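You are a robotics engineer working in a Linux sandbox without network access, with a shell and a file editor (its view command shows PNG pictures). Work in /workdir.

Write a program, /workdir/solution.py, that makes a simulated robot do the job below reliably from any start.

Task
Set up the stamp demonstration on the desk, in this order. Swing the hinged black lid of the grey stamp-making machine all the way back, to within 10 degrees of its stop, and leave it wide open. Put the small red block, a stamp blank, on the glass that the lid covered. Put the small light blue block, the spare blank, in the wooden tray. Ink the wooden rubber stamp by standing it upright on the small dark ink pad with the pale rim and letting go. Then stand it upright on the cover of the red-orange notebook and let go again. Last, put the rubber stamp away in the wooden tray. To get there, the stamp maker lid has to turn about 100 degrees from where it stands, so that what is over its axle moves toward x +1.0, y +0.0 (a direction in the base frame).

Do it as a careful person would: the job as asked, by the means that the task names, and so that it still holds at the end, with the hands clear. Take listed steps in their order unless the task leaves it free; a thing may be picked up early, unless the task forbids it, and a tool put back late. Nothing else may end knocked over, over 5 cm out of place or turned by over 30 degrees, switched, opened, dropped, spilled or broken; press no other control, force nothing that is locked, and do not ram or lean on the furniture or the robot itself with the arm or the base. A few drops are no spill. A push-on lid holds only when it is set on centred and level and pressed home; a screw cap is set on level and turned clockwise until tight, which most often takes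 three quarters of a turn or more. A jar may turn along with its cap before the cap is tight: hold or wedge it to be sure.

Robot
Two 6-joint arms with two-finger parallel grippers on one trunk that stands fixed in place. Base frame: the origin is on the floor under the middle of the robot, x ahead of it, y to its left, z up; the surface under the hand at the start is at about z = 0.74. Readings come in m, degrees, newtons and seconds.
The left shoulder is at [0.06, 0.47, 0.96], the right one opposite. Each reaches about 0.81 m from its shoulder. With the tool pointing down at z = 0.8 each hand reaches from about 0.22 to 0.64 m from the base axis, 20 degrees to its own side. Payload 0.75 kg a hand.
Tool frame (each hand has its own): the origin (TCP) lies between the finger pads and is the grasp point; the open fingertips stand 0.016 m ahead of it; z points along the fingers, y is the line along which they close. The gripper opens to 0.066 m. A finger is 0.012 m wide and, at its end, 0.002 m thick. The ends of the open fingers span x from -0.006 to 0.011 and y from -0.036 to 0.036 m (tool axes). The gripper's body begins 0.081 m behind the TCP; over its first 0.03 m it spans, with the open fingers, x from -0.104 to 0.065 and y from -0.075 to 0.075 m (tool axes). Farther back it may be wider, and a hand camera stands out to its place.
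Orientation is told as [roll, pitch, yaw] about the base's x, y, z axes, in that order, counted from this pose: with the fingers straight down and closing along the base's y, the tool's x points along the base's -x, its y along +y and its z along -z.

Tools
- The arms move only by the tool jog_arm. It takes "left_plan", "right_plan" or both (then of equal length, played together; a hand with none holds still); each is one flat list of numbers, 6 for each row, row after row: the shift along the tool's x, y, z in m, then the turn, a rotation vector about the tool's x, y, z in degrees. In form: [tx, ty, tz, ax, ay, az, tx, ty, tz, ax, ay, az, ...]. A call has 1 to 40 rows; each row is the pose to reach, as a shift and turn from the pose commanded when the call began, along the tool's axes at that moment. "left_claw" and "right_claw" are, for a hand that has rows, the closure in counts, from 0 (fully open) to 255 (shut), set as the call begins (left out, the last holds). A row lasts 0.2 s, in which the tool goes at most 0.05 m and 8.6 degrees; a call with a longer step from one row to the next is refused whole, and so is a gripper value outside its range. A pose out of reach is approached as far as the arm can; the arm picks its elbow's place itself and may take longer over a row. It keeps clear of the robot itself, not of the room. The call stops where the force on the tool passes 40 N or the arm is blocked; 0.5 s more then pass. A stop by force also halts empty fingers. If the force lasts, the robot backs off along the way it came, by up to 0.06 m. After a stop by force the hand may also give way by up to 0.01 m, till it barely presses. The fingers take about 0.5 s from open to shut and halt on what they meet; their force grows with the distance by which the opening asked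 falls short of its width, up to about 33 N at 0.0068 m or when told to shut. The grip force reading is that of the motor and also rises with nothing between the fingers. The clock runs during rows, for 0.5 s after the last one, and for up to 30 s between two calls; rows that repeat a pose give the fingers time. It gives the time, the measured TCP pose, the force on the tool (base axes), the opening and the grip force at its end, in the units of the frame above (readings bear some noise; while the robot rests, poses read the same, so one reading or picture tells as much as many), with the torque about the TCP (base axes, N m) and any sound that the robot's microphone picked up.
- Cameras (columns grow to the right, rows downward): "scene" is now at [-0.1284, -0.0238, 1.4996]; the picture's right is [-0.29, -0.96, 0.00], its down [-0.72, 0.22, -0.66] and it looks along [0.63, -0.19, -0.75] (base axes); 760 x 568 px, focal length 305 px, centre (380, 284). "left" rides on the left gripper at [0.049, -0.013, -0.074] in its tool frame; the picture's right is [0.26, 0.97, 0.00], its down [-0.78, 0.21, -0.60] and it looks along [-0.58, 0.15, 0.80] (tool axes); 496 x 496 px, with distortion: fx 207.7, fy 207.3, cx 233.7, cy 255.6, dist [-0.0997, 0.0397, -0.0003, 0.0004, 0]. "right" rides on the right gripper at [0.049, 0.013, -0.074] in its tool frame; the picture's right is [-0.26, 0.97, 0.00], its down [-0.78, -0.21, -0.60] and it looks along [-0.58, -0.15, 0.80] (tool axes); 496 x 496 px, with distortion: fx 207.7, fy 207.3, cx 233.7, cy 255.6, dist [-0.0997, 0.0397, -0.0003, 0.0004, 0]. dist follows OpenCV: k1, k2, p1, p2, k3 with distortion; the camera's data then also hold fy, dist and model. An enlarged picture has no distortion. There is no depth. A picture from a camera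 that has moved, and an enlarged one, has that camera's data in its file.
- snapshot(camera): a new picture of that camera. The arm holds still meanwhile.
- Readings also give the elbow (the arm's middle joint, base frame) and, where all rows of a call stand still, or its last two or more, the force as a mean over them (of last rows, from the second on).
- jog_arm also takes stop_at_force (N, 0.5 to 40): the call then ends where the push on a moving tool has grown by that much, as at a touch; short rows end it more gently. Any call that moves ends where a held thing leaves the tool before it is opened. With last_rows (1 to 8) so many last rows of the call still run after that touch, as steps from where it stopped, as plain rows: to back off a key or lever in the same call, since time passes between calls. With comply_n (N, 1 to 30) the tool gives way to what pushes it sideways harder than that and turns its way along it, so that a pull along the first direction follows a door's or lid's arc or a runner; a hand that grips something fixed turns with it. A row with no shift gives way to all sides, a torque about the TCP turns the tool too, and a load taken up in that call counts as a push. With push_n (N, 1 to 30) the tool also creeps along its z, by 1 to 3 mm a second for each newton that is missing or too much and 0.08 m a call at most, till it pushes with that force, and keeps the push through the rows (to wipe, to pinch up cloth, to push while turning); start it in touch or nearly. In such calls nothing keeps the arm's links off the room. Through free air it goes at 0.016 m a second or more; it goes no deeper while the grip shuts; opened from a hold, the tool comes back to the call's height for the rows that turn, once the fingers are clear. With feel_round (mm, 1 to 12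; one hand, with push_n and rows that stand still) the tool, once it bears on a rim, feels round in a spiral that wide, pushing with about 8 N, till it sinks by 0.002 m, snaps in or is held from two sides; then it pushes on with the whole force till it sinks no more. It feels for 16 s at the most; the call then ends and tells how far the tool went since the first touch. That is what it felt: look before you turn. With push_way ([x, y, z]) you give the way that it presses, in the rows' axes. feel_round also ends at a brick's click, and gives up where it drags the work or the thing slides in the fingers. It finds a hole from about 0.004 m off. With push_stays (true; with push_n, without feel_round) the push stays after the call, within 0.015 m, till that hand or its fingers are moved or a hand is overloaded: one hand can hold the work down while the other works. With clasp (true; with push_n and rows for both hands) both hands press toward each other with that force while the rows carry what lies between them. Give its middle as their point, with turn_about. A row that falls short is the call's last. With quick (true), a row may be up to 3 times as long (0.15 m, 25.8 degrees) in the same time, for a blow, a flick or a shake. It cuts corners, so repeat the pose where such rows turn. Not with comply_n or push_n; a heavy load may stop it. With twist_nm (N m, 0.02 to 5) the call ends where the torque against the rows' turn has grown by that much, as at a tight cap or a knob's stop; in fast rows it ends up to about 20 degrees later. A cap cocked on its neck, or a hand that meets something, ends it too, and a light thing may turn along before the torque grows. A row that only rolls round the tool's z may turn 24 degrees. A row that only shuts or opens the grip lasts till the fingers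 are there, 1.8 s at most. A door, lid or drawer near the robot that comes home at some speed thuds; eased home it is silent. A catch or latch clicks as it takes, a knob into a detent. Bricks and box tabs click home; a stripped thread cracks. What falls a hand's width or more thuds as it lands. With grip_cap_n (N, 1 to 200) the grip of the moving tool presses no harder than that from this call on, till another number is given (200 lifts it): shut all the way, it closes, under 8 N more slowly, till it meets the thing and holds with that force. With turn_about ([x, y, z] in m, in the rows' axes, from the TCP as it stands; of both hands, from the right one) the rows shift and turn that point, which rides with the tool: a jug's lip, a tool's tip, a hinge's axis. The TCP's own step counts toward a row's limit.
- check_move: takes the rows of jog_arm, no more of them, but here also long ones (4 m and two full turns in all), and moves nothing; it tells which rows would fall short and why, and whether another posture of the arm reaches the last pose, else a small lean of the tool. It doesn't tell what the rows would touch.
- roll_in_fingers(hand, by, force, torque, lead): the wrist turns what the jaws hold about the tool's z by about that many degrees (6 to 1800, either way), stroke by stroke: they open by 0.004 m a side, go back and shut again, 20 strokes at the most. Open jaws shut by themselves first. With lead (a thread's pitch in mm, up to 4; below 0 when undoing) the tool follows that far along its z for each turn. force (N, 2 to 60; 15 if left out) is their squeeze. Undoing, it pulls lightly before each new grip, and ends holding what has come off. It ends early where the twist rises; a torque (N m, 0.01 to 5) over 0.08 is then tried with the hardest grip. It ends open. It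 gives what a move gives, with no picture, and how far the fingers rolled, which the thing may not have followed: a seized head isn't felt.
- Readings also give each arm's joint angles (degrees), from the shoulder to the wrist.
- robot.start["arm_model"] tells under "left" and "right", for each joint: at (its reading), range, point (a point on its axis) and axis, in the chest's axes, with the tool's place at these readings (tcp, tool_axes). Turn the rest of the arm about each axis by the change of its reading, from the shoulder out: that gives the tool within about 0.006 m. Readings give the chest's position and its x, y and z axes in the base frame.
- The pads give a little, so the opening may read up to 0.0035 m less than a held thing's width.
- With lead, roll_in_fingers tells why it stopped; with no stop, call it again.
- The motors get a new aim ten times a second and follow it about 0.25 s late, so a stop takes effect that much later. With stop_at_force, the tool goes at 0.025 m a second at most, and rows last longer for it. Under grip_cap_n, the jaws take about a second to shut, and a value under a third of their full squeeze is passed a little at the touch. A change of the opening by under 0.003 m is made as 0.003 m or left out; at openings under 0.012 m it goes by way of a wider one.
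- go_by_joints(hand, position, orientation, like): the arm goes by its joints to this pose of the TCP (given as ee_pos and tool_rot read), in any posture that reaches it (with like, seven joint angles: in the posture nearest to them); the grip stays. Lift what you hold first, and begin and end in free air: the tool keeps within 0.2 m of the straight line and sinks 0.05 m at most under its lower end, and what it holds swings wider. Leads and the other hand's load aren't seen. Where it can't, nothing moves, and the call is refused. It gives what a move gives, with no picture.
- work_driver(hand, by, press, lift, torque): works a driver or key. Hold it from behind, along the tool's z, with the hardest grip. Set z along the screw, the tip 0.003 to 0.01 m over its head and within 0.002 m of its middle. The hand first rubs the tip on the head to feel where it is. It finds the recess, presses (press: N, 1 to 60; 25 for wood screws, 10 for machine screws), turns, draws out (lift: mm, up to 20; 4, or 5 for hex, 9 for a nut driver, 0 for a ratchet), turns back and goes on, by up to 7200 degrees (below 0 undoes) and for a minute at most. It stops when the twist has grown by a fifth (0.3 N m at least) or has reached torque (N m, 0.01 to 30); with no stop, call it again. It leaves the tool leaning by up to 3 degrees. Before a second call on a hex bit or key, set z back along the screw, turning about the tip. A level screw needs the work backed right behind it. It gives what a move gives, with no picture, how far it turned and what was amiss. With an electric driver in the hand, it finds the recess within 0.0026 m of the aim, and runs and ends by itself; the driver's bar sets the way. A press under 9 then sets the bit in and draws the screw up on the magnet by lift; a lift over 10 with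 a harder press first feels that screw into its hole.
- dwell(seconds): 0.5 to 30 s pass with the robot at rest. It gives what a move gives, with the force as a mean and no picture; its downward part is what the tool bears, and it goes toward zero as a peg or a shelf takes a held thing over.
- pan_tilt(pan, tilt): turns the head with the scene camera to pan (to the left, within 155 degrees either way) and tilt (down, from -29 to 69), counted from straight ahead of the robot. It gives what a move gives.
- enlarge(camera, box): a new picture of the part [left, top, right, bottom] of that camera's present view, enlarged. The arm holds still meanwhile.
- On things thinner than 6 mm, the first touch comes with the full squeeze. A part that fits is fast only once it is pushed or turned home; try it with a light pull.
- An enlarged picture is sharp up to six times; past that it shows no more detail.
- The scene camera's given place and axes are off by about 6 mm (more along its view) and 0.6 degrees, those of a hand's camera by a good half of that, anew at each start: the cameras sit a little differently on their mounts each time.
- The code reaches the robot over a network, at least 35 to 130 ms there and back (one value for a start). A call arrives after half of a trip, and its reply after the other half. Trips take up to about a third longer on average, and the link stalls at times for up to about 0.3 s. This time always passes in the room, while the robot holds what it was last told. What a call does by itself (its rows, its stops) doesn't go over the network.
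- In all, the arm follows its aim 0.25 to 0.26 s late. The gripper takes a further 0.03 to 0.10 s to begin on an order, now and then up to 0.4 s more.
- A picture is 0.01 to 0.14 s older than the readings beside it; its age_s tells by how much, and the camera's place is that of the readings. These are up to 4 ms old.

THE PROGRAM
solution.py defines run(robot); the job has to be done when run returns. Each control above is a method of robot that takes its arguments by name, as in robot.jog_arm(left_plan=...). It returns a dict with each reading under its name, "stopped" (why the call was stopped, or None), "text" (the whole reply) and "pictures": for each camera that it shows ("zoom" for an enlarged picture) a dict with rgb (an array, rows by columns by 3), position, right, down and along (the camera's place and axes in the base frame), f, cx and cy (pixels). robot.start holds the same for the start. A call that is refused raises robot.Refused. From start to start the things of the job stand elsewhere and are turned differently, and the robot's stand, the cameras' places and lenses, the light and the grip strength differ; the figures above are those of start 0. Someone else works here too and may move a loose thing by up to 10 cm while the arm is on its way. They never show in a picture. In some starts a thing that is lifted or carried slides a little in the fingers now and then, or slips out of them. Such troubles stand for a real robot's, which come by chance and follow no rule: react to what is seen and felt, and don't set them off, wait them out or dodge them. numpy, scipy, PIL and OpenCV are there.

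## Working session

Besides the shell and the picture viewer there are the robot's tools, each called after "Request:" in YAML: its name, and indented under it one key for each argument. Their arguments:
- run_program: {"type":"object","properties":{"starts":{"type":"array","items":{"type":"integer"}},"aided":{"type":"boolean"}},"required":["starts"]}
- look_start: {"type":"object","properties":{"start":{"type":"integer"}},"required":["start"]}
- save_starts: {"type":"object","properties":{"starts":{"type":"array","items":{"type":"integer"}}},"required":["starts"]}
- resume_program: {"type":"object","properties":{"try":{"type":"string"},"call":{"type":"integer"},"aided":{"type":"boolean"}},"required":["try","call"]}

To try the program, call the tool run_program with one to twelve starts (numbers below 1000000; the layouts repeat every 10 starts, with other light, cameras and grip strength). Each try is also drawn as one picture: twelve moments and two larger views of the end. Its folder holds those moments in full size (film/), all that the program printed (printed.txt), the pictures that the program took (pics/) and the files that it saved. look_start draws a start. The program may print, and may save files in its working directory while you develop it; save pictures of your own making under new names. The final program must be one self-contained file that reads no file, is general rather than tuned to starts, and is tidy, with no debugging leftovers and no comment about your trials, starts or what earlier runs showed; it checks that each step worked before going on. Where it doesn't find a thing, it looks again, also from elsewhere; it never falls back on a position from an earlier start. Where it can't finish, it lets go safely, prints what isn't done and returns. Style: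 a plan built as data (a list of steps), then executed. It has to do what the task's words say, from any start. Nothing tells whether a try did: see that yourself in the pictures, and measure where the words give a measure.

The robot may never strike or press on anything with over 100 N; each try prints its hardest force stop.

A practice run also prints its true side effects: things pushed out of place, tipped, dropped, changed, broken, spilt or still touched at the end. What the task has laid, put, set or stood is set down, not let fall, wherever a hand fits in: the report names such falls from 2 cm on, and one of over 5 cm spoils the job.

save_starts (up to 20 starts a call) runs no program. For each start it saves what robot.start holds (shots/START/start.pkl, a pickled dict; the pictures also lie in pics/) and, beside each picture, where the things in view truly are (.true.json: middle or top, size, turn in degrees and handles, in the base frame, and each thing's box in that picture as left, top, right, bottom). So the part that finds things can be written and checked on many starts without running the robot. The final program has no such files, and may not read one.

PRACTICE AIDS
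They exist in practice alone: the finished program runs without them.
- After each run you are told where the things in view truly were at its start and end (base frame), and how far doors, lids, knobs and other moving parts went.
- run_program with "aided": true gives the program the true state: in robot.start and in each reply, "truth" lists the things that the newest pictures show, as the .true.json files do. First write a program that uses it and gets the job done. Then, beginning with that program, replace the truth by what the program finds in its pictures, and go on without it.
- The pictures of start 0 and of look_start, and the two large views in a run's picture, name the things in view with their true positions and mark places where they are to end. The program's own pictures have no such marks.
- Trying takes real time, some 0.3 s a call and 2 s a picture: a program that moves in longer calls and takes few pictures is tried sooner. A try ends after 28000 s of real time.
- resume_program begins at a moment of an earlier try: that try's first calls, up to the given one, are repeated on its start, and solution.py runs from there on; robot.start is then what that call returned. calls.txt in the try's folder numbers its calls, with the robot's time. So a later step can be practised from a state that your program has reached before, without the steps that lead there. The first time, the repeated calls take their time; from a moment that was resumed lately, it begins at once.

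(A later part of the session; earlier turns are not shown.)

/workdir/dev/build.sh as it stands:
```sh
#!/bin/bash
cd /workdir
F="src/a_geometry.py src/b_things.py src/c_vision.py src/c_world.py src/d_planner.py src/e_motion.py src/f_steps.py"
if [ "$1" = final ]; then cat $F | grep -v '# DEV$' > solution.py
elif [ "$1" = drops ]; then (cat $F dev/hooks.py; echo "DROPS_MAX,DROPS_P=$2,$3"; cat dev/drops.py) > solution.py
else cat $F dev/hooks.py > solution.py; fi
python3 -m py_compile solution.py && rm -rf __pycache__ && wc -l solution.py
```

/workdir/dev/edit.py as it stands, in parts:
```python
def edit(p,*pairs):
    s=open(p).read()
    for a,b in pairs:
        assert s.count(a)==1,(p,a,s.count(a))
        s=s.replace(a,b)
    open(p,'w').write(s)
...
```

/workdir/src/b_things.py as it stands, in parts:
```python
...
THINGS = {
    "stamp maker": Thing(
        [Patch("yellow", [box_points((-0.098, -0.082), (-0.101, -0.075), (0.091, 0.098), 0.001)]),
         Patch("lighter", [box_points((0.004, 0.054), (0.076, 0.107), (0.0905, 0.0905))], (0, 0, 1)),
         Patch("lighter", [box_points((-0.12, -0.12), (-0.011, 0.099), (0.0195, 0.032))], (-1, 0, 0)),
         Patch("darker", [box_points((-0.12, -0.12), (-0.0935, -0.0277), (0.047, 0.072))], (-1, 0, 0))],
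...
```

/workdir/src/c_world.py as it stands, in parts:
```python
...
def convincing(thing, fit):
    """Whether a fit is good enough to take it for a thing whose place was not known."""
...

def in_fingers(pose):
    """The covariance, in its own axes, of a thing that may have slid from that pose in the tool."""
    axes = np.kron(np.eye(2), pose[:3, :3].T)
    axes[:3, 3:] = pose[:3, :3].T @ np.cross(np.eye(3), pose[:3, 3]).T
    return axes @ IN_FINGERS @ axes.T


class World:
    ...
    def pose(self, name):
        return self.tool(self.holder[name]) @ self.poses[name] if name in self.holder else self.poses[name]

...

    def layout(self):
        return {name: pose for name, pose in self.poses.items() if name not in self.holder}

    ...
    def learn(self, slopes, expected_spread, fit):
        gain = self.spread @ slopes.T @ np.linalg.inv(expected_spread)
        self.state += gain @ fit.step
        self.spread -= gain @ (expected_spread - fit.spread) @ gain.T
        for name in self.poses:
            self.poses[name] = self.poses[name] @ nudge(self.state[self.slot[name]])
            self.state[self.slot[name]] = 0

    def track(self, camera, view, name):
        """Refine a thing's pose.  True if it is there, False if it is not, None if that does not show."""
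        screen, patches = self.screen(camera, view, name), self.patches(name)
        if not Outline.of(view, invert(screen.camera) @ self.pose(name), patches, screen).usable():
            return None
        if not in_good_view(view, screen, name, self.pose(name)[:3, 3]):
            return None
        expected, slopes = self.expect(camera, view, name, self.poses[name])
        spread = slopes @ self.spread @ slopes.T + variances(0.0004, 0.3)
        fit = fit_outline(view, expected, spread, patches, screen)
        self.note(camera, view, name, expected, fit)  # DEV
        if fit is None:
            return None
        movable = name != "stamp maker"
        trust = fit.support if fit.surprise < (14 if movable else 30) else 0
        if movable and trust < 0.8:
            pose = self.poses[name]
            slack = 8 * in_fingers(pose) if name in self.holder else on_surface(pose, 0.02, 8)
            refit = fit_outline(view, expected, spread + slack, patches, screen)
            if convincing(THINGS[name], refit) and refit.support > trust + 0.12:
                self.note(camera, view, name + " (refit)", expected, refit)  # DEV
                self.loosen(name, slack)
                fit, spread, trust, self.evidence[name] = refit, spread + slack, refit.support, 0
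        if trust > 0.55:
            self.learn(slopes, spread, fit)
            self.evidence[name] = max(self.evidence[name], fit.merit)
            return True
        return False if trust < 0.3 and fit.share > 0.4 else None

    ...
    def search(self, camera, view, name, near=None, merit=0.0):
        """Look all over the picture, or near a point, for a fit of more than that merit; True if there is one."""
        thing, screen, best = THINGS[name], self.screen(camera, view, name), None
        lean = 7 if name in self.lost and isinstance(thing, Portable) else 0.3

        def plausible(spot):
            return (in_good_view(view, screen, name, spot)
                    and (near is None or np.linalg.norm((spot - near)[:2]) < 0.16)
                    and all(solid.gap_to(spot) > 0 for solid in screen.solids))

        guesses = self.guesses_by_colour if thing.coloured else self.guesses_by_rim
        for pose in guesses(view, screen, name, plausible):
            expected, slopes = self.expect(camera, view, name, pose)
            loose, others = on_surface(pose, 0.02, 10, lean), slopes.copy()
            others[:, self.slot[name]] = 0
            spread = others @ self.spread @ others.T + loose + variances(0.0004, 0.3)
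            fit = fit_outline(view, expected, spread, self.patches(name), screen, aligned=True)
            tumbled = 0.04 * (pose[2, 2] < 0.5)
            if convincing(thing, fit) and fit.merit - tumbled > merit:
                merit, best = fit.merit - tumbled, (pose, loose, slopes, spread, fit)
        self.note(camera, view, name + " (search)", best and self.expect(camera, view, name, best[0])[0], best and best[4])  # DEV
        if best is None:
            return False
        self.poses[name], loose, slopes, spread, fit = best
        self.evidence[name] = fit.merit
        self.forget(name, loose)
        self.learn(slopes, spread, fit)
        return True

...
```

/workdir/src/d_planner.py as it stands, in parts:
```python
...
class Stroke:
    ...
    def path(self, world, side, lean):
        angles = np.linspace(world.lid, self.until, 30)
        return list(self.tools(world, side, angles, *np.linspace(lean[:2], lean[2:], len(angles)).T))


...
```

```bash
cd /workdir; cat src/f_steps.py; cat dev/hooks.py dev/drops.py dev/edit.py
```

```text
# ----------------------------------------------------------------------------- working

DESK_PARTS = [(0.5, -0.27, 0.76), (0.48, 0.06, 0.76), (0.33, -0.18, 0.76), (0.33, 0.1, 0.76)]
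DESK_CORNERS = [(x, y, 0.76) for x in (0.33, 0.63) for y in (-0.36, -0.05, 0.26)]
# (hand, x, y, z, pitch, spin) from which a hand's camera overlooks a part of the desk
LOOKOUTS = [("left", 0.36, 0.1, 0.96, 0, 0), ("right", 0.33, -0.1, 0.96, 0, -30),
            ("right", 0.44, -0.33, 0.97, 0, 0), ("right", 0.27, -0.27, 0.95, 0, -25),
            ("right", 0.62, -0.38, 0.95, 25, 0), ("left", 0.52, 0.2, 0.96, 20, 0),
            ("left", 0.25, 0.2, 0.95, 0, 35), ("left", 0.25, 0.06, 0.95, 0, 45),
            ("right", 0.25, -0.08, 0.95, 0, -45)]


def lookout_pose(side, x, y, z, pitch, spin):
    heading = np.degrees(np.arctan2(y - SHOULDERS[side][1, 3], x - SHOULDERS[side][0, 3]))
    return shift(x, y, z) @ turn("z", heading + spin) @ turn("y", -pitch) @ POINTING_DOWN


class Worker:
    """The robot's skills: finding, picking up and setting down things, and opening the lid."""

    def __init__(self, robot):
        self.world, self.refused = World(robot), robot.Refused
        self.arms = {side: Arm(robot, self.world, side) for side in SHOULDERS}

    def use(self, side):
        self.arms[OTHER[side]].park()
        return self.arms[side]

    def park(self):
        for arm in self.arms.values():
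            arm.park()

    def back_off(self):
        """After trouble, take the hands up from whatever they are near."""
        for arm in self.arms.values():
            solids = [DESK_SOLID] + self.world.solids(self.world.held_by(arm.side))
            if arm_gap(arm.side, joints_for(arm.side, arm.tool), arm.gap, solids) < 0.025:
                arm.slide(way_out(arm.tool) * HOVER)

    # finding

    def look_from(self, lookout, *wanted):
        arm = self.use(lookout[0])
        arm.travel(lookout_pose(*lookout))
        return self.world.look(arm.side, *wanted)

    def survey(self):
        """Find the things, and look at them with each hand, which calibrates its arm."""
        self.park()
        for part in DESK_PARTS:
            self.world.glance(part)
        self.find("stamp maker")
        for lookout in LOOKOUTS[:3]:
            self.look_from(lookout)
        for name in THINGS:
            if name not in self.world.poses:
                self.find(name)

    def searches(self, name):
        """Look for a thing from one place after the other; yields what each look found."""
        world = self.world
        place = world.pose(name)[:3, 3] if name in world.poses else world.lost.get(name)
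        if place is not None:
            yield world.glance(place, name)
            self.park()
            yield world.glance(place, name)
            for lookout in sorted(LOOKOUTS, key=lambda row: np.linalg.norm(row[1:4] - place))[:2]:
                yield self.look_from(lookout, name)
            if name in world.poses and name != "stamp maker":
                world.lose(name)
        self.park()
        for corner in DESK_CORNERS:
            yield world.glance(corner, name)
        for lookout in LOOKOUTS:
            yield self.look_from(lookout, name)

    def find(self, name):
        if not any(found.get(name) for found in self.searches(name)):
            raise Trouble(f"the {name} is not to be seen")

    def sees(self, arm, *names):
        """For each thing, whether the hand's camera or else the head's shows it; None if neither can tell."""
        world = self.world
        by_hand, by_head = world.look(arm.side, *names), {}
        if not all(by_hand[name] for name in names):
            by_head = world.glance(world.pose(names[0])[:3, 3], *names)
        return [max(by_hand[name], by_head.get(name), key=[None, False, True].index) for name in names]

    # the lid

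    def approach_lid(self, stroke):
        """Bring a hand to the start of the stroke; gives its arm and the poses of the stroke."""
        side, lean = stroke.plan(self.world)
        print("   stroke", side, lean)  # DEV
        arm = self.use(side)
        arm.open_to(stroke.opening)
        arm.travel(stroke.path(self.world, side, lean)[0] @ shift(z=-stroke.hover))
        for back in (0.025, 0):
            self.world.look(side)
            path = stroke.path(self.world, side, lean)
            if not arm.reach(path[0] @ shift(z=-back)):
                arm.slide(-stroke.hover * arm.tool[:3, 2])
                raise Trouble("the hand met something on its way to the lid")
        return arm, path

    def lift_lid(self):
        arm, path = self.approach_lid(LIFT_BY_BAR)
        arm.open_to(0, grip_cap_n=15)
        if 0.004 < arm.gap < 0.016 and arm.follow(path):
            self.world.lid = LIFT_BY_BAR.until
        arm.open_to(0.022, grip_cap_n=200)
        arm.slide(-0.08 * arm.tool[:3, 2])
        arm.park()

    def push_lid(self):
        arm, path = self.approach_lid(PUSH_HOME)
        arm.follow(path, pace=0.005)
        self.world.lid = LID_STOP
        arm.slide(-0.12 * arm.tool[:3, 2])
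        arm.park()

    # carrying

    def pick(self, name, grip):
        world, arm, layout = self.world, self.use(grip.side), self.world.layout()
        world.failures.append(world.pose(name) @ grip.grasp)
        arm.open_to(grip.opening)
        arm.travel(backed(world.pose(name) @ grip.grasp, HOVER))
        for height in (0.045, 0.022, 0, 0):
            if not self.sees(arm, name)[0]:
                raise Trouble(f"the {name} is no longer where it was")
            world.confirm(layout)
            if not arm.reach(backed(world.pose(name) @ grip.grasp, height), tries=0):
                raise Trouble(f"the hand met something on its way to the {name}")
        arm.open_to(0)
        if abs(arm.gap - THINGS[name].width) > 0.007:
            arm.open_to(grip.opening)
            raise Trouble(f"the fingers did not get a good hold of the {name}")
        world.failures.pop()
        world.take_hold(name, arm.side)
        world.look(arm.side, name)  # DEV
        arm.slide(way_out(arm.tool) * 0.04)
        self.sees(arm, name)

    def hold(self, name):
        """The grip in which the thing is held now."""
        side = self.world.holder[name]
        return Grip(side, invert(self.world.poses[name]), 0, 0, joints_for(side, self.world.tool(side)))

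    def place(self, name, spot, *support):
        """Stand the held thing on a spot, which lies on the support or else on the desk."""
        world, arm, layout = self.world, self.arms[self.world.holder[name]], self.world.layout()

        def base():
            return world.pose(*support) if support else np.eye(4)

        def goal():
            return base() @ on_base @ invert(world.poses[name])

        on_base = invert(base()) @ spot
        planned = goal()
        world.failures.append(planned)
        arm.travel(backed(planned, 0.05), 0.025)
        for height in (0.032, 0.016, 0.004):
            if False in self.sees(arm, name, *support)[1:]:
                raise Trouble(f"the {support[0]} is no longer where it was")
            world.confirm(layout)
            if has_moved(planned, goal()):
                raise Trouble(f"the {name} has slid in the fingers")
            arm.reach(moved(goal(), height * UP), tries=0)
        arm.touch_down(goal()[2, 3])
        self.sees(arm, name)
        if has_moved(goal(), arm.tool) or arm.tool[2, 3] - goal()[2, 3] > 0.012:
            raise Trouble(f"the {name} has not come down on its place")
        world.failures.pop()
        self.release(name)
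        if not self.sees(arm, name)[0]:
            self.find(name)

    def release(self, name):
        arm = self.arms[self.world.holder[name]]
        self.world.let_go(name)
        arm.open_to(THINGS[name].release, rows=4)
        arm.slide(way_out(arm.tool) * (HOVER + 0.01))

    def unload(self, name):
        """Get a thing out of the hand safely: on a free spot, or else on whatever lies under it."""
        world, arm = self.world, self.arms[self.world.holder[name]]
        spots = desk_spots(world, name, arm.side, THINGS[name].rest_near(world.pose(name)))
        _, _, spot = best_landing(world, name, [self.hold(name)], spots)
        if spot is not None:
            with contextlib.suppress(Trouble):
                self.place(name, spot)
        if name in world.holder:
            pose = world.pose(name)
            height = THINGS[name].corners(pose)[:, 2].min() - world.level_under(name, pose[:3, 3])
            level = arm.tool[2, 3] - height
            arm.slide(-max(height - 0.01, 0) * UP)
            arm.touch_down(level)
            self.release(name)


# ----------------------------------------------------------------------------- the steps

class Survey:
    title = "find the things"
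    lasting = False

    def advance(self, worker):
        worker.survey()

    def is_done(self, worker):
        return len(worker.world.poses) == len(THINGS)


class OpenLid:
    title = "swing the stamp maker's lid all the way back"
    lasting = True

    def advance(self, worker):
        if worker.world.lid < 65:
            worker.lift_lid()
        else:
            worker.push_lid()

    def is_done(self, worker):
        return worker.world.measure_lid() >= LID_STOP - 5


@dataclass
class Put:
    """Stand a thing on a site.  Where no one arm reaches both, it changes hands by way of the desk."""
    name: str
    site: Site
    lasting: bool = True
    next_site: Site = None
    bearable: float = 3.5

    @property
    def title(self):
        return f"put the {self.name} {self.site.label}"

    def spots(self, world):
        spots = self.site.spots(world, self.name)
        if spots and self.next_site and self.next_site.support in world.poses:
            side = nearer_hand(self.next_site.frame(world))
            costs = np.array([stretch(side, pose) for pose, _ in spots])
            spots = [(pose, cost + extra) for (pose, cost), extra in zip(spots, costs - costs.min())]
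        return spots

    def way(self, world, grips):
        """The next move's grip and spot, and the support unless it is the desk; takes each hand's grips."""
        name, spots = self.name, self.spots(world)
        cost, grip, spot = cheapest(world, name, grips, spots)
        print("   way", name, "direct", cost, grip and grip.side, [own[0].cost if own else None for own in grips])  # DEV
        if cost <= self.bearable:
            return grip, spot, self.site.support
        onward, taker, _ = cheapest(world, name, [free_grips(world, name, side) for side in SHOULDERS], spots)
        if taker is None:
            raise Trouble(f"no arm reaches the {self.site.support}")
        ways = [(cost - onward - self.bearable, grip, spot, self.site.support),
                cheapest(world, name, grips, desk_spots(world, name, taker.side, world.stance(name)))]
        lying = THINGS[name].rest_near(world.pose(name))
        if not np.allclose(lying, world.stance(name)) and min(way[0] for way in ways) > 9:
            # There is no room here to take it so that it can be stood up: it is moved into the open first.
            ways = [cheapest(world, name, grips, desk_spots(world, name, nearer_hand(world.pose(name)), lying, 0.1))]
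        print("   ways", onward, taker.side, [way[0] for way in ways])  # DEV
        cost, *way = min(ways, key=lambda way: way[0])
        if np.isinf(cost):
            raise Trouble(f"no arm can take the {name} there")
        return way

    def advance(self, worker):
        world = worker.world
        worker.find(self.site.support)
        if self.name not in world.holder:
            worker.find(self.name)
            grips = [grips_for(world, self.name, side, world.pose(self.name)) for side in SHOULDERS]
            worker.pick(self.name, self.way(world, grips)[0])
        worker.place(self.name, *self.way(world, [[worker.hold(self.name)]])[1:])

    def is_done(self, worker):
        world, names = worker.world, {self.name, self.site.support}
        if names <= set(world.layout()):
            world.glance(world.pose(self.name)[:3, 3], *names)
            return self.site.bears(world, self.name)
        return False


class ClearHands:
    title = "empty the hands and take them away"
    lasting = False

    def advance(self, worker):
        for name in list(worker.world.holder):
            worker.unload(name)
        worker.park()

    def is_done(self, worker):
        return not worker.world.holder


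ON_GLASS = Site("on the glass", "stamp maker", GLASS, GLASS_HALF, [(0, 0)], 0.018)
ON_PAD = Site("on the ink pad", "ink pad", shift(z=PAD_TOP), PAD, [(0, 0)], 0.0105)
ON_COVER = Site("on the notebook", "notebook", shift(z=COVER_TOP), COVER,
                list(itertools.product((-0.012, 0, 0.012), (-0.036, -0.018, 0, 0.018, 0.036))), 0.014)
IN_TRAY = Site("in the tray", "tray", shift(z=TRAY_FLOOR), TRAY_INSIDE,
               [(x, 0) for x in np.arange(-0.05, 0.051, 0.01)], 0.018)
IN_TRAY_END = Site("in the tray", "tray", shift(z=TRAY_FLOOR), TRAY_INSIDE,
                   [(x, 0) for x in (-0.05, -0.04, 0.04, 0.05)], 0.018)

PLAN = [
    Survey(),
    OpenLid(),
    Put("red blank", ON_GLASS),
    Put("blue blank", IN_TRAY_END),
    Put("rubber stamp", ON_PAD, lasting=False),
    Put("rubber stamp", ON_COVER, lasting=False, next_site=IN_TRAY, bearable=8),
    Put("rubber stamp", IN_TRAY, bearable=8),
]
TRIES = 10


def carry_out(step, worker, check_first=False):
    """Work on a step until it is seen to be done; False if that does not come about."""
    troubled = False
    for attempt in range(TRIES):
        try:
            if troubled:
                troubled = False
                worker.back_off()
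            if attempt or not check_first:
                step.advance(worker)
            if step.is_done(worker):
                print("done:", step.title)  # DEV
                return True
        except (Trouble, worker.refused) as trouble:
            print(f"{step.title}: {trouble}")
            troubled = True
    return False


def run(robot):
    worker = Worker(robot)
    undone = list(itertools.dropwhile(lambda step: carry_out(step, worker), PLAN))
    if not undone:
        carry_out(ClearHands(), worker)
        undone = [step for step in PLAN if step.lasting and not carry_out(step, worker, check_first=True)]
    if not carry_out(ClearHands(), worker):
        undone.append(ClearHands())
    for step in undone:
        print("not done:", step.title)

# ---- DEV hooks: logging only
import pickle as _pk, time as _time, builtins as _bi, os as _os, traceback as _tb, copy as _copy
_f=open('log.txt','w')
def print(*a): _bi.print(*a,file=_f,flush=True)
np.set_printoptions(linewidth=220,suppress=True)
_N={'finished work tray':'tray','rubber stamp':'rubber stamp','ink pad':'ink pad','pocket notebook':'notebook'}
_D=dict(pic=None,truth=None,n=0,lid=None,moves=[],notes=[],log=[])
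class _Spy:
    def __init__(s,r): s._r=r; s.start=r.start; s.Refused=r.Refused
    def __getattr__(s,k):
        f=getattr(s._r,k)
        def g(**kw):
            r=f(**kw)
            if r.get('pictures'): _D['pic']=list(r['pictures'].values())[0]; _D['truth']=r.get('truth')
            for t in r.get('truth') or []:
                if t['name']=='stamp maker lid': _D['lid']=t['now']
            for kk,v in r.items():
                if ('sound' in kk or 'hear' in kk) and v: print('      SOUND',kk,v)
            return r
        return g
def _note(self,camera,view,name,expected,fit): _D['notes'].append((name,expected,fit,self.screen(camera,view,name.split(' (')[0])))
World.note=_note
World.truth_lid=lambda s:_D['lid']
_obs=World.observe
def _observe(self,camera,view,wanted=()):
    _D['notes']=[]; t0=_time.time(); pic=_D['pic']; n=_D['n']; _D['n']+=1
    before={k:_copy.deepcopy(v) for k,v in self.__dict__.items() if k not in('robot','head','readings')}
    before['readings']={k:v for k,v in self.readings.items() if k not in('pictures','text','truth')}
    found=_obs(self,camera,view,wanted)
    ok,jpg=cv2.imencode('.png',pic['rgb'])
    _D['log'].append(dict(cam=camera,wanted=wanted,pic={**pic,'rgb':jpg},before=before,truth=_D['truth']))
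    print(f"  [{n}] {camera} {wanted} {_time.time()-t0:.1f}s",' '.join(f"{k[:4]}{'*' if '(s' in k else '~' if '(' in k else ''}:"+('-' if x is None else f'{x.support:.2f}/{x.share:.1f}/{x.surprise:.0f}'+(f'/c{x.clearness:.2f}' if 'ink' in k else '')) for k,e,x,_ in _D['notes']))
    out=[]
    for name in self.poses:
        if not (found.get(name) or name in wanted or name in self.holder): continue
        P=self.pose(name); h={'rubber stamp':0.037,'red blank':0.019,'blue blank':0.019}.get(name,0); c=(P@shift(z=h))[:3,3]
        ts=[t for t in _D['truth'] or [] if _N.get(t['name'])==name or ('blank' in name and 'blank' in t['name'])]
        if ts:
            t=min(ts,key=lambda t:np.linalg.norm(t['centre']-c)); e=(c-t['centre'])*1000
            if not h: e[2]=(P[2,3]-t['foot_top_z'][0])*1000
            y=(np.degrees(np.arctan2(P[1,0],P[0,0]))-t['yaw']+90)%180-90
            if name in wanted or name in self.holder or np.linalg.norm(e)>5: out.append(f"{name}: true {t['centre']} yaw {t['yaw']} tilt {t['tilt']} foot {t['foot_top_z'][0]} err {np.round(e,1)} {y:.0f} tilt~{np.degrees(np.arccos(np.clip(P[2,2],-1,1))):.0f}")
    for o in out: print('        ',o)
    if 'dist' in pic:
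        u=_copy.copy(view); u.centre=u.centre-25; u.valid=np.ones(pic['rgb'].shape[:2],'f4'); im=np.clip(u.straighten(pic['rgb'].astype('f4'),pic),0,255).astype('u1')
    else: im=pic['rgb'].copy()
    for name,exp,fit,screen in _D['notes']:
        if exp is None: continue
        st=fit.step if fit else np.zeros(6); o=Outline.of(view,exp,self.patches(name.split(' (')[0]),screen,st)
        col=(255,255,0) if not fit else (0,255,0) if fit.support>0.55 and fit.surprise<30 else (255,0,255)
        if len(o.points):
            for q in view.pixels(carry(exp@nudge(st),o.points)): cv2.circle(im,(int(q[0]+.5),int(q[1]+.5)),1,col,-1)
    cv2.putText(im,f"{n} {camera} {' '.join(wanted)}",(5,im.shape[0]-10),0,0.6,(255,255,0),2)
    _D['log'][-1]['overlay']=cv2.imencode('.jpg',im,[cv2.IMWRITE_JPEG_QUALITY,88])[1]
    return found
World.observe=_observe
_lg=World.let_go
def _let_go(self,name):
    P=self.pose(name); _lg(self,name); lv=self.level_under(name,P[:3,3])
    ts=[t for t in _D['truth'] or [] if _N.get(t['name'])==name or ('blank' in name and 'blank' in t['name'])]
    if ts:
        t=min(ts,key=lambda t:np.linalg.norm(t['centre']-P[:3,3]))
        print(f"RELEASE {name[:6]} h{(t['foot_top_z'][0]-lv)*1000:.0f}/{(P[2,3]-lv)*1000:.0f} t{t['tilt']}")
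World.let_go=_let_go
def _trace(self,reply,rows):
    rd=self.world.read_tool(self.side); miss=step_between(rows[-1],rd)
    _D['moves'].append(dict(side=self.side,rows=joints_for(self.side,np.array(rows)),q=joints_for(self.side,rd),stopped=reply['stopped'],held=self.world.held_by(self.side),t=reply['time']))
    print(f"      {self.side[0]} t={reply['time']} n={len(rows)} p={np.round(self.tool[:3,3],3)} lag={np.round(rows[-1][:3,:3]@miss[:3]*1000,1)} {np.degrees(np.linalg.norm(miss[3:])):.1f} gap={self.gap} q={np.round(joints_for(self.side,self.tool))}",reply['stopped'] or '')
Arm.trace=_trace
_run=run
def run(robot):
    t0=_time.time()
    try: _run(_Spy(robot))
    except Exception: print(_tb.format_exc()); _bi.print(_tb.format_exc()[-600:])
    finally:
        _pk.dump(dict(log=_D['log'],moves=_D['moves']),open('log.pkl','wb'))
        _f.close()
        _bi.print('looks',_D['n'],'real %.0fs'%(_time.time()-t0)); _bi.print(' '.join(l.strip()[8:] for l in open('log.txt') if l.startswith('RELEASE'))); _bi.print(''.join(l[:130] for l in open('log.txt') if l[0] not in ' lR' and not l.startswith('done'))[-1000:])

# ---- DEV: provoked drops
_rng=np.random.default_rng(int(abs(_time.time()*1000))%2**31)
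_DROP=dict(left=DROPS_MAX)
_follow=Arm.follow
def _dropping(self,tools,pace=0.012):
    held=self.world.held_by(self.side)
    if held and pace>0.02 and _DROP['left']>0 and _rng.random()<DROPS_P.get(held,0) and len(tools)>3:
        _DROP['left']-=1; k=int(_rng.integers(1,len(tools)))
        _follow(self,tools[:k],pace)
        if _rng.random()<0.7:
            try: _follow(self,line(self.tool,moved(self.tool,0.02*UP)@turn('y',_rng.uniform(-25,25))@turn('x',_rng.uniform(-15,15)),0.01))
            except Trouble: pass
        print('DROP',held,np.round(self.world.pose(held)[:3,3],2))
        r=self.robot.jog_arm(**{f'{self.side}_plan':[0]*18,f'{self.side}_claw':40})
        self.world.readings=r
        self.world.readings=self.robot.jog_arm(**{f'{self.side}_plan':[0]*18,f'{self.side}_claw':255})
        return self.play([self.commanded])
    return _follow(self,tools,pace)
Arm.follow=_dropping
def edit(p,*pairs):
    s=open(p).read()
    for a,b in pairs:
        assert s.count(a)==1,(p,a,s.count(a))
        s=s.replace(a,b)
    open(p,'w').write(s)
def between(p,a,b,new):
    s=open(p).read(); i=s.index(a); j=s.index(b,i) if b else len(s)
    open(p,'w').write(s[:i]+new+s[j:])
```

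```bash
cd /workdir; cat > tmp/e1.py <<'EOF'
import sys; sys.path.insert(0,'dev')
from edit import *
edit('src/c_world.py',
('''def in_fingers(pose):''','''def rating(fit, pose):
    """A fit's merit; other things being equal, a thing is taken to stand upright."""
    return fit.merit - 0.04 * (pose[2, 2] < 0.5)


def in_fingers(pose):'''),
('''        if trust > 0.55:
            self.learn(slopes, spread, fit)
''','''        if self.may_have_fallen(name) and fit.merit < 0.93:
            if self.search(camera, view, name, self.poses[name][:3, 3], rating(fit, self.poses[name]) + 0.03):
                return True
        if trust > 0.55:
            self.learn(slopes, spread, fit)
'''),
('''    def layout(self):''','''    def may_have_fallen(self, name):
        return name in self.lost and isinstance(THINGS[name], Portable)

    def layout(self):'''),
('''lean = 7 if name in self.lost and isinstance(thing, Portable) else 0.3''','''lean = 7 if self.may_have_fallen(name) else 0.3'''),
('''            tumbled = 0.04 * (pose[2, 2] < 0.5)
            if convincing(thing, fit) and fit.merit - tumbled > merit:
                merit, best = fit.merit - tumbled, (pose, loose, slopes, spread, fit)
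''','''            if convincing(thing, fit) and rating(fit, pose) > merit:
                merit, best = rating(fit, pose), (pose, loose, slopes, spread, fit)
'''),
)
edit('src/f_steps.py',("except (Trouble, worker.refused) as trouble:","except (Trouble, ValueError, worker.refused) as trouble:"))
EOF
python3 tmp/e1.py; dev/build.sh; cat dev/recall2.py; ls runs
```

```text
1903 solution.py
import sys; sys.path.insert(0,'/workdir/dev')
from harness import *
# usage: name step lost(0/1) cams run[:a-b]...
name=sys.argv[1]; step=int(sys.argv[2]); lost=int(sys.argv[3]); cams=sys.argv[4]; tot=dict(hit=0,miss=0,fp=0,stance=0,na=0); t0=time.time()
H={'rubber stamp':0.037,'red blank':0.019,'blue blank':0.019}.get(name,0)
for run in sys.argv[5:]:
    run,_,rng=run.partition(':'); L=looks(run); out=[]
    a,b=map(int,(rng or '0-120').split('-'))
    for i,l in list(enumerate(L))[a:b+1]:
        if (i-a)%step or l['cam'][0] not in cams: continue
        w,v,pic=restore(l)
        if name in w.holder: continue
        if l['cam']!='scene': w.allow_play(l['cam'])
        ts=true_of(l,name); P=w.poses.pop(name,None); sc=w.screen(l['cam'],v,name); share=0
        if not ts and not H:
            ts=next((true_of(k,name) for k in L[i::-1]+L[i:] if true_of(k,name)),[])
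        if P is not None and ts and min(np.linalg.norm(t['centre']-(P@shift(z=H))[:3,3]) for t in ts)<0.02 and in_good_view(v,sc,name,P[:3,3]):
            share=Outline.of(v,invert(sc.camera)@P,w.patches(name),sc).share
        w.lost.pop(name,None)
        if lost: w.lost[name]=np.zeros(3)
        NOTES.clear(); ok=w.search(l['cam'],v,name); f=NOTES[-1][2]; tag=f"{i}{l['cam'][0]}"
        if ok:
            Q=w.poses[name]; c=(Q@shift(z=H))[:3,3]; t=min(ts,key=lambda t:np.linalg.norm(t['centre']-c)) if ts else None
            tilt=np.degrees(np.arccos(np.clip(Q[2,2],-1,1))); info=f"({f.support:.2f}/{f.share:.1f}/m{f.merit:.2f}"
            if t is None or np.linalg.norm((t['centre']-c)[:2])>0.02: tot['fp']+=1; out.append(f"FP{tag}{info}@{np.round(c,2)})")
            elif abs(tilt-t['tilt'])>30 or t['tilt']<20 and abs((np.degrees(np.arctan2(Q[1,0],Q[0,0]))-t['yaw']+90)%180-90)>15: tot['stance']+=1; out.append(f"ST{tag}{info} {tilt:.0f}v{t['tilt']})")
            else: tot['hit']+=1; out+= [f'ok{tag}{info})']*bool(rng)
        elif share>0.75: tot['miss']+=1; out.append(f"miss{tag}")
        else: tot['na']+=1; out+=[f'no{tag}']*bool(rng)
    if out: print(run,' '.join(out))
print(name,tot,'%.0fs'%(time.time()-t0))
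002_start0
003_start0
003_start10
004_start0
005_start0
005_start9
006_start0
006_start1
007_start1
007_start2
007_start3
009_start103
009_start104
009_start105
009_start106
010_start107
010_start108
010_start109
010_start111
010_start112
010_start116
011_start116
011_start220
011_start221
011_start222
011_start223
011_start224
011_start225
011_start226
011_start227
011_start228
011_start229
011_start231
012_start300
012_start302
012_start303
012_start304
012_start307
012_start308
```

```bash
cd /workdir; cp solution.py tmp/sol_013.py; (python3 dev/recall2.py "ink pad" 3 0 slr runs/011_start22[0-9] > tmp/rec_pad.txt 2>&1; python3 dev/recall2.py "blue blank" 3 0 slr runs/011_start22[0-9] > tmp/rec_blue.txt 2>&1) > /dev/null 2>&1 &
sleep 20; cat tmp/rec_pad.txt
```

```text
Traceback (most recent call last):
  File "/workdir/dev/recall2.py", line 7, in <module>
    run,_,rng=run.partition(':'); L=looks(run); out=[]
                                    ~~~~~^^^^^
  File "/workdir/dev/harness.py", line 7, in looks
    def looks(run): return pickle.load(open(f'/workdir/runs/{run}/log.pkl','rb'))['log']
                                       ~~~~^^^^^^^^^^^^^^^^^^^^^^^^^^^^^^^^^^^^^
FileNotFoundError: [Errno 2] No such file or directory: '/workdir/runs/runs/011_start220/log.pkl'
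```

```bash
cd /workdir; R=$(cd runs; ls -d 011_start22[0-9]); (python3 dev/recall2.py "ink pad" 3 0 slr $R > tmp/rec_pad.txt 2>&1; python3 dev/recall2.py "blue blank" 3 0 slr $R > tmp/rec_blue.txt 2>&1) > /dev/null 2>&1 &
sleep 5; cat tmp/rec_pad.txt
```

```text
(no output)
```

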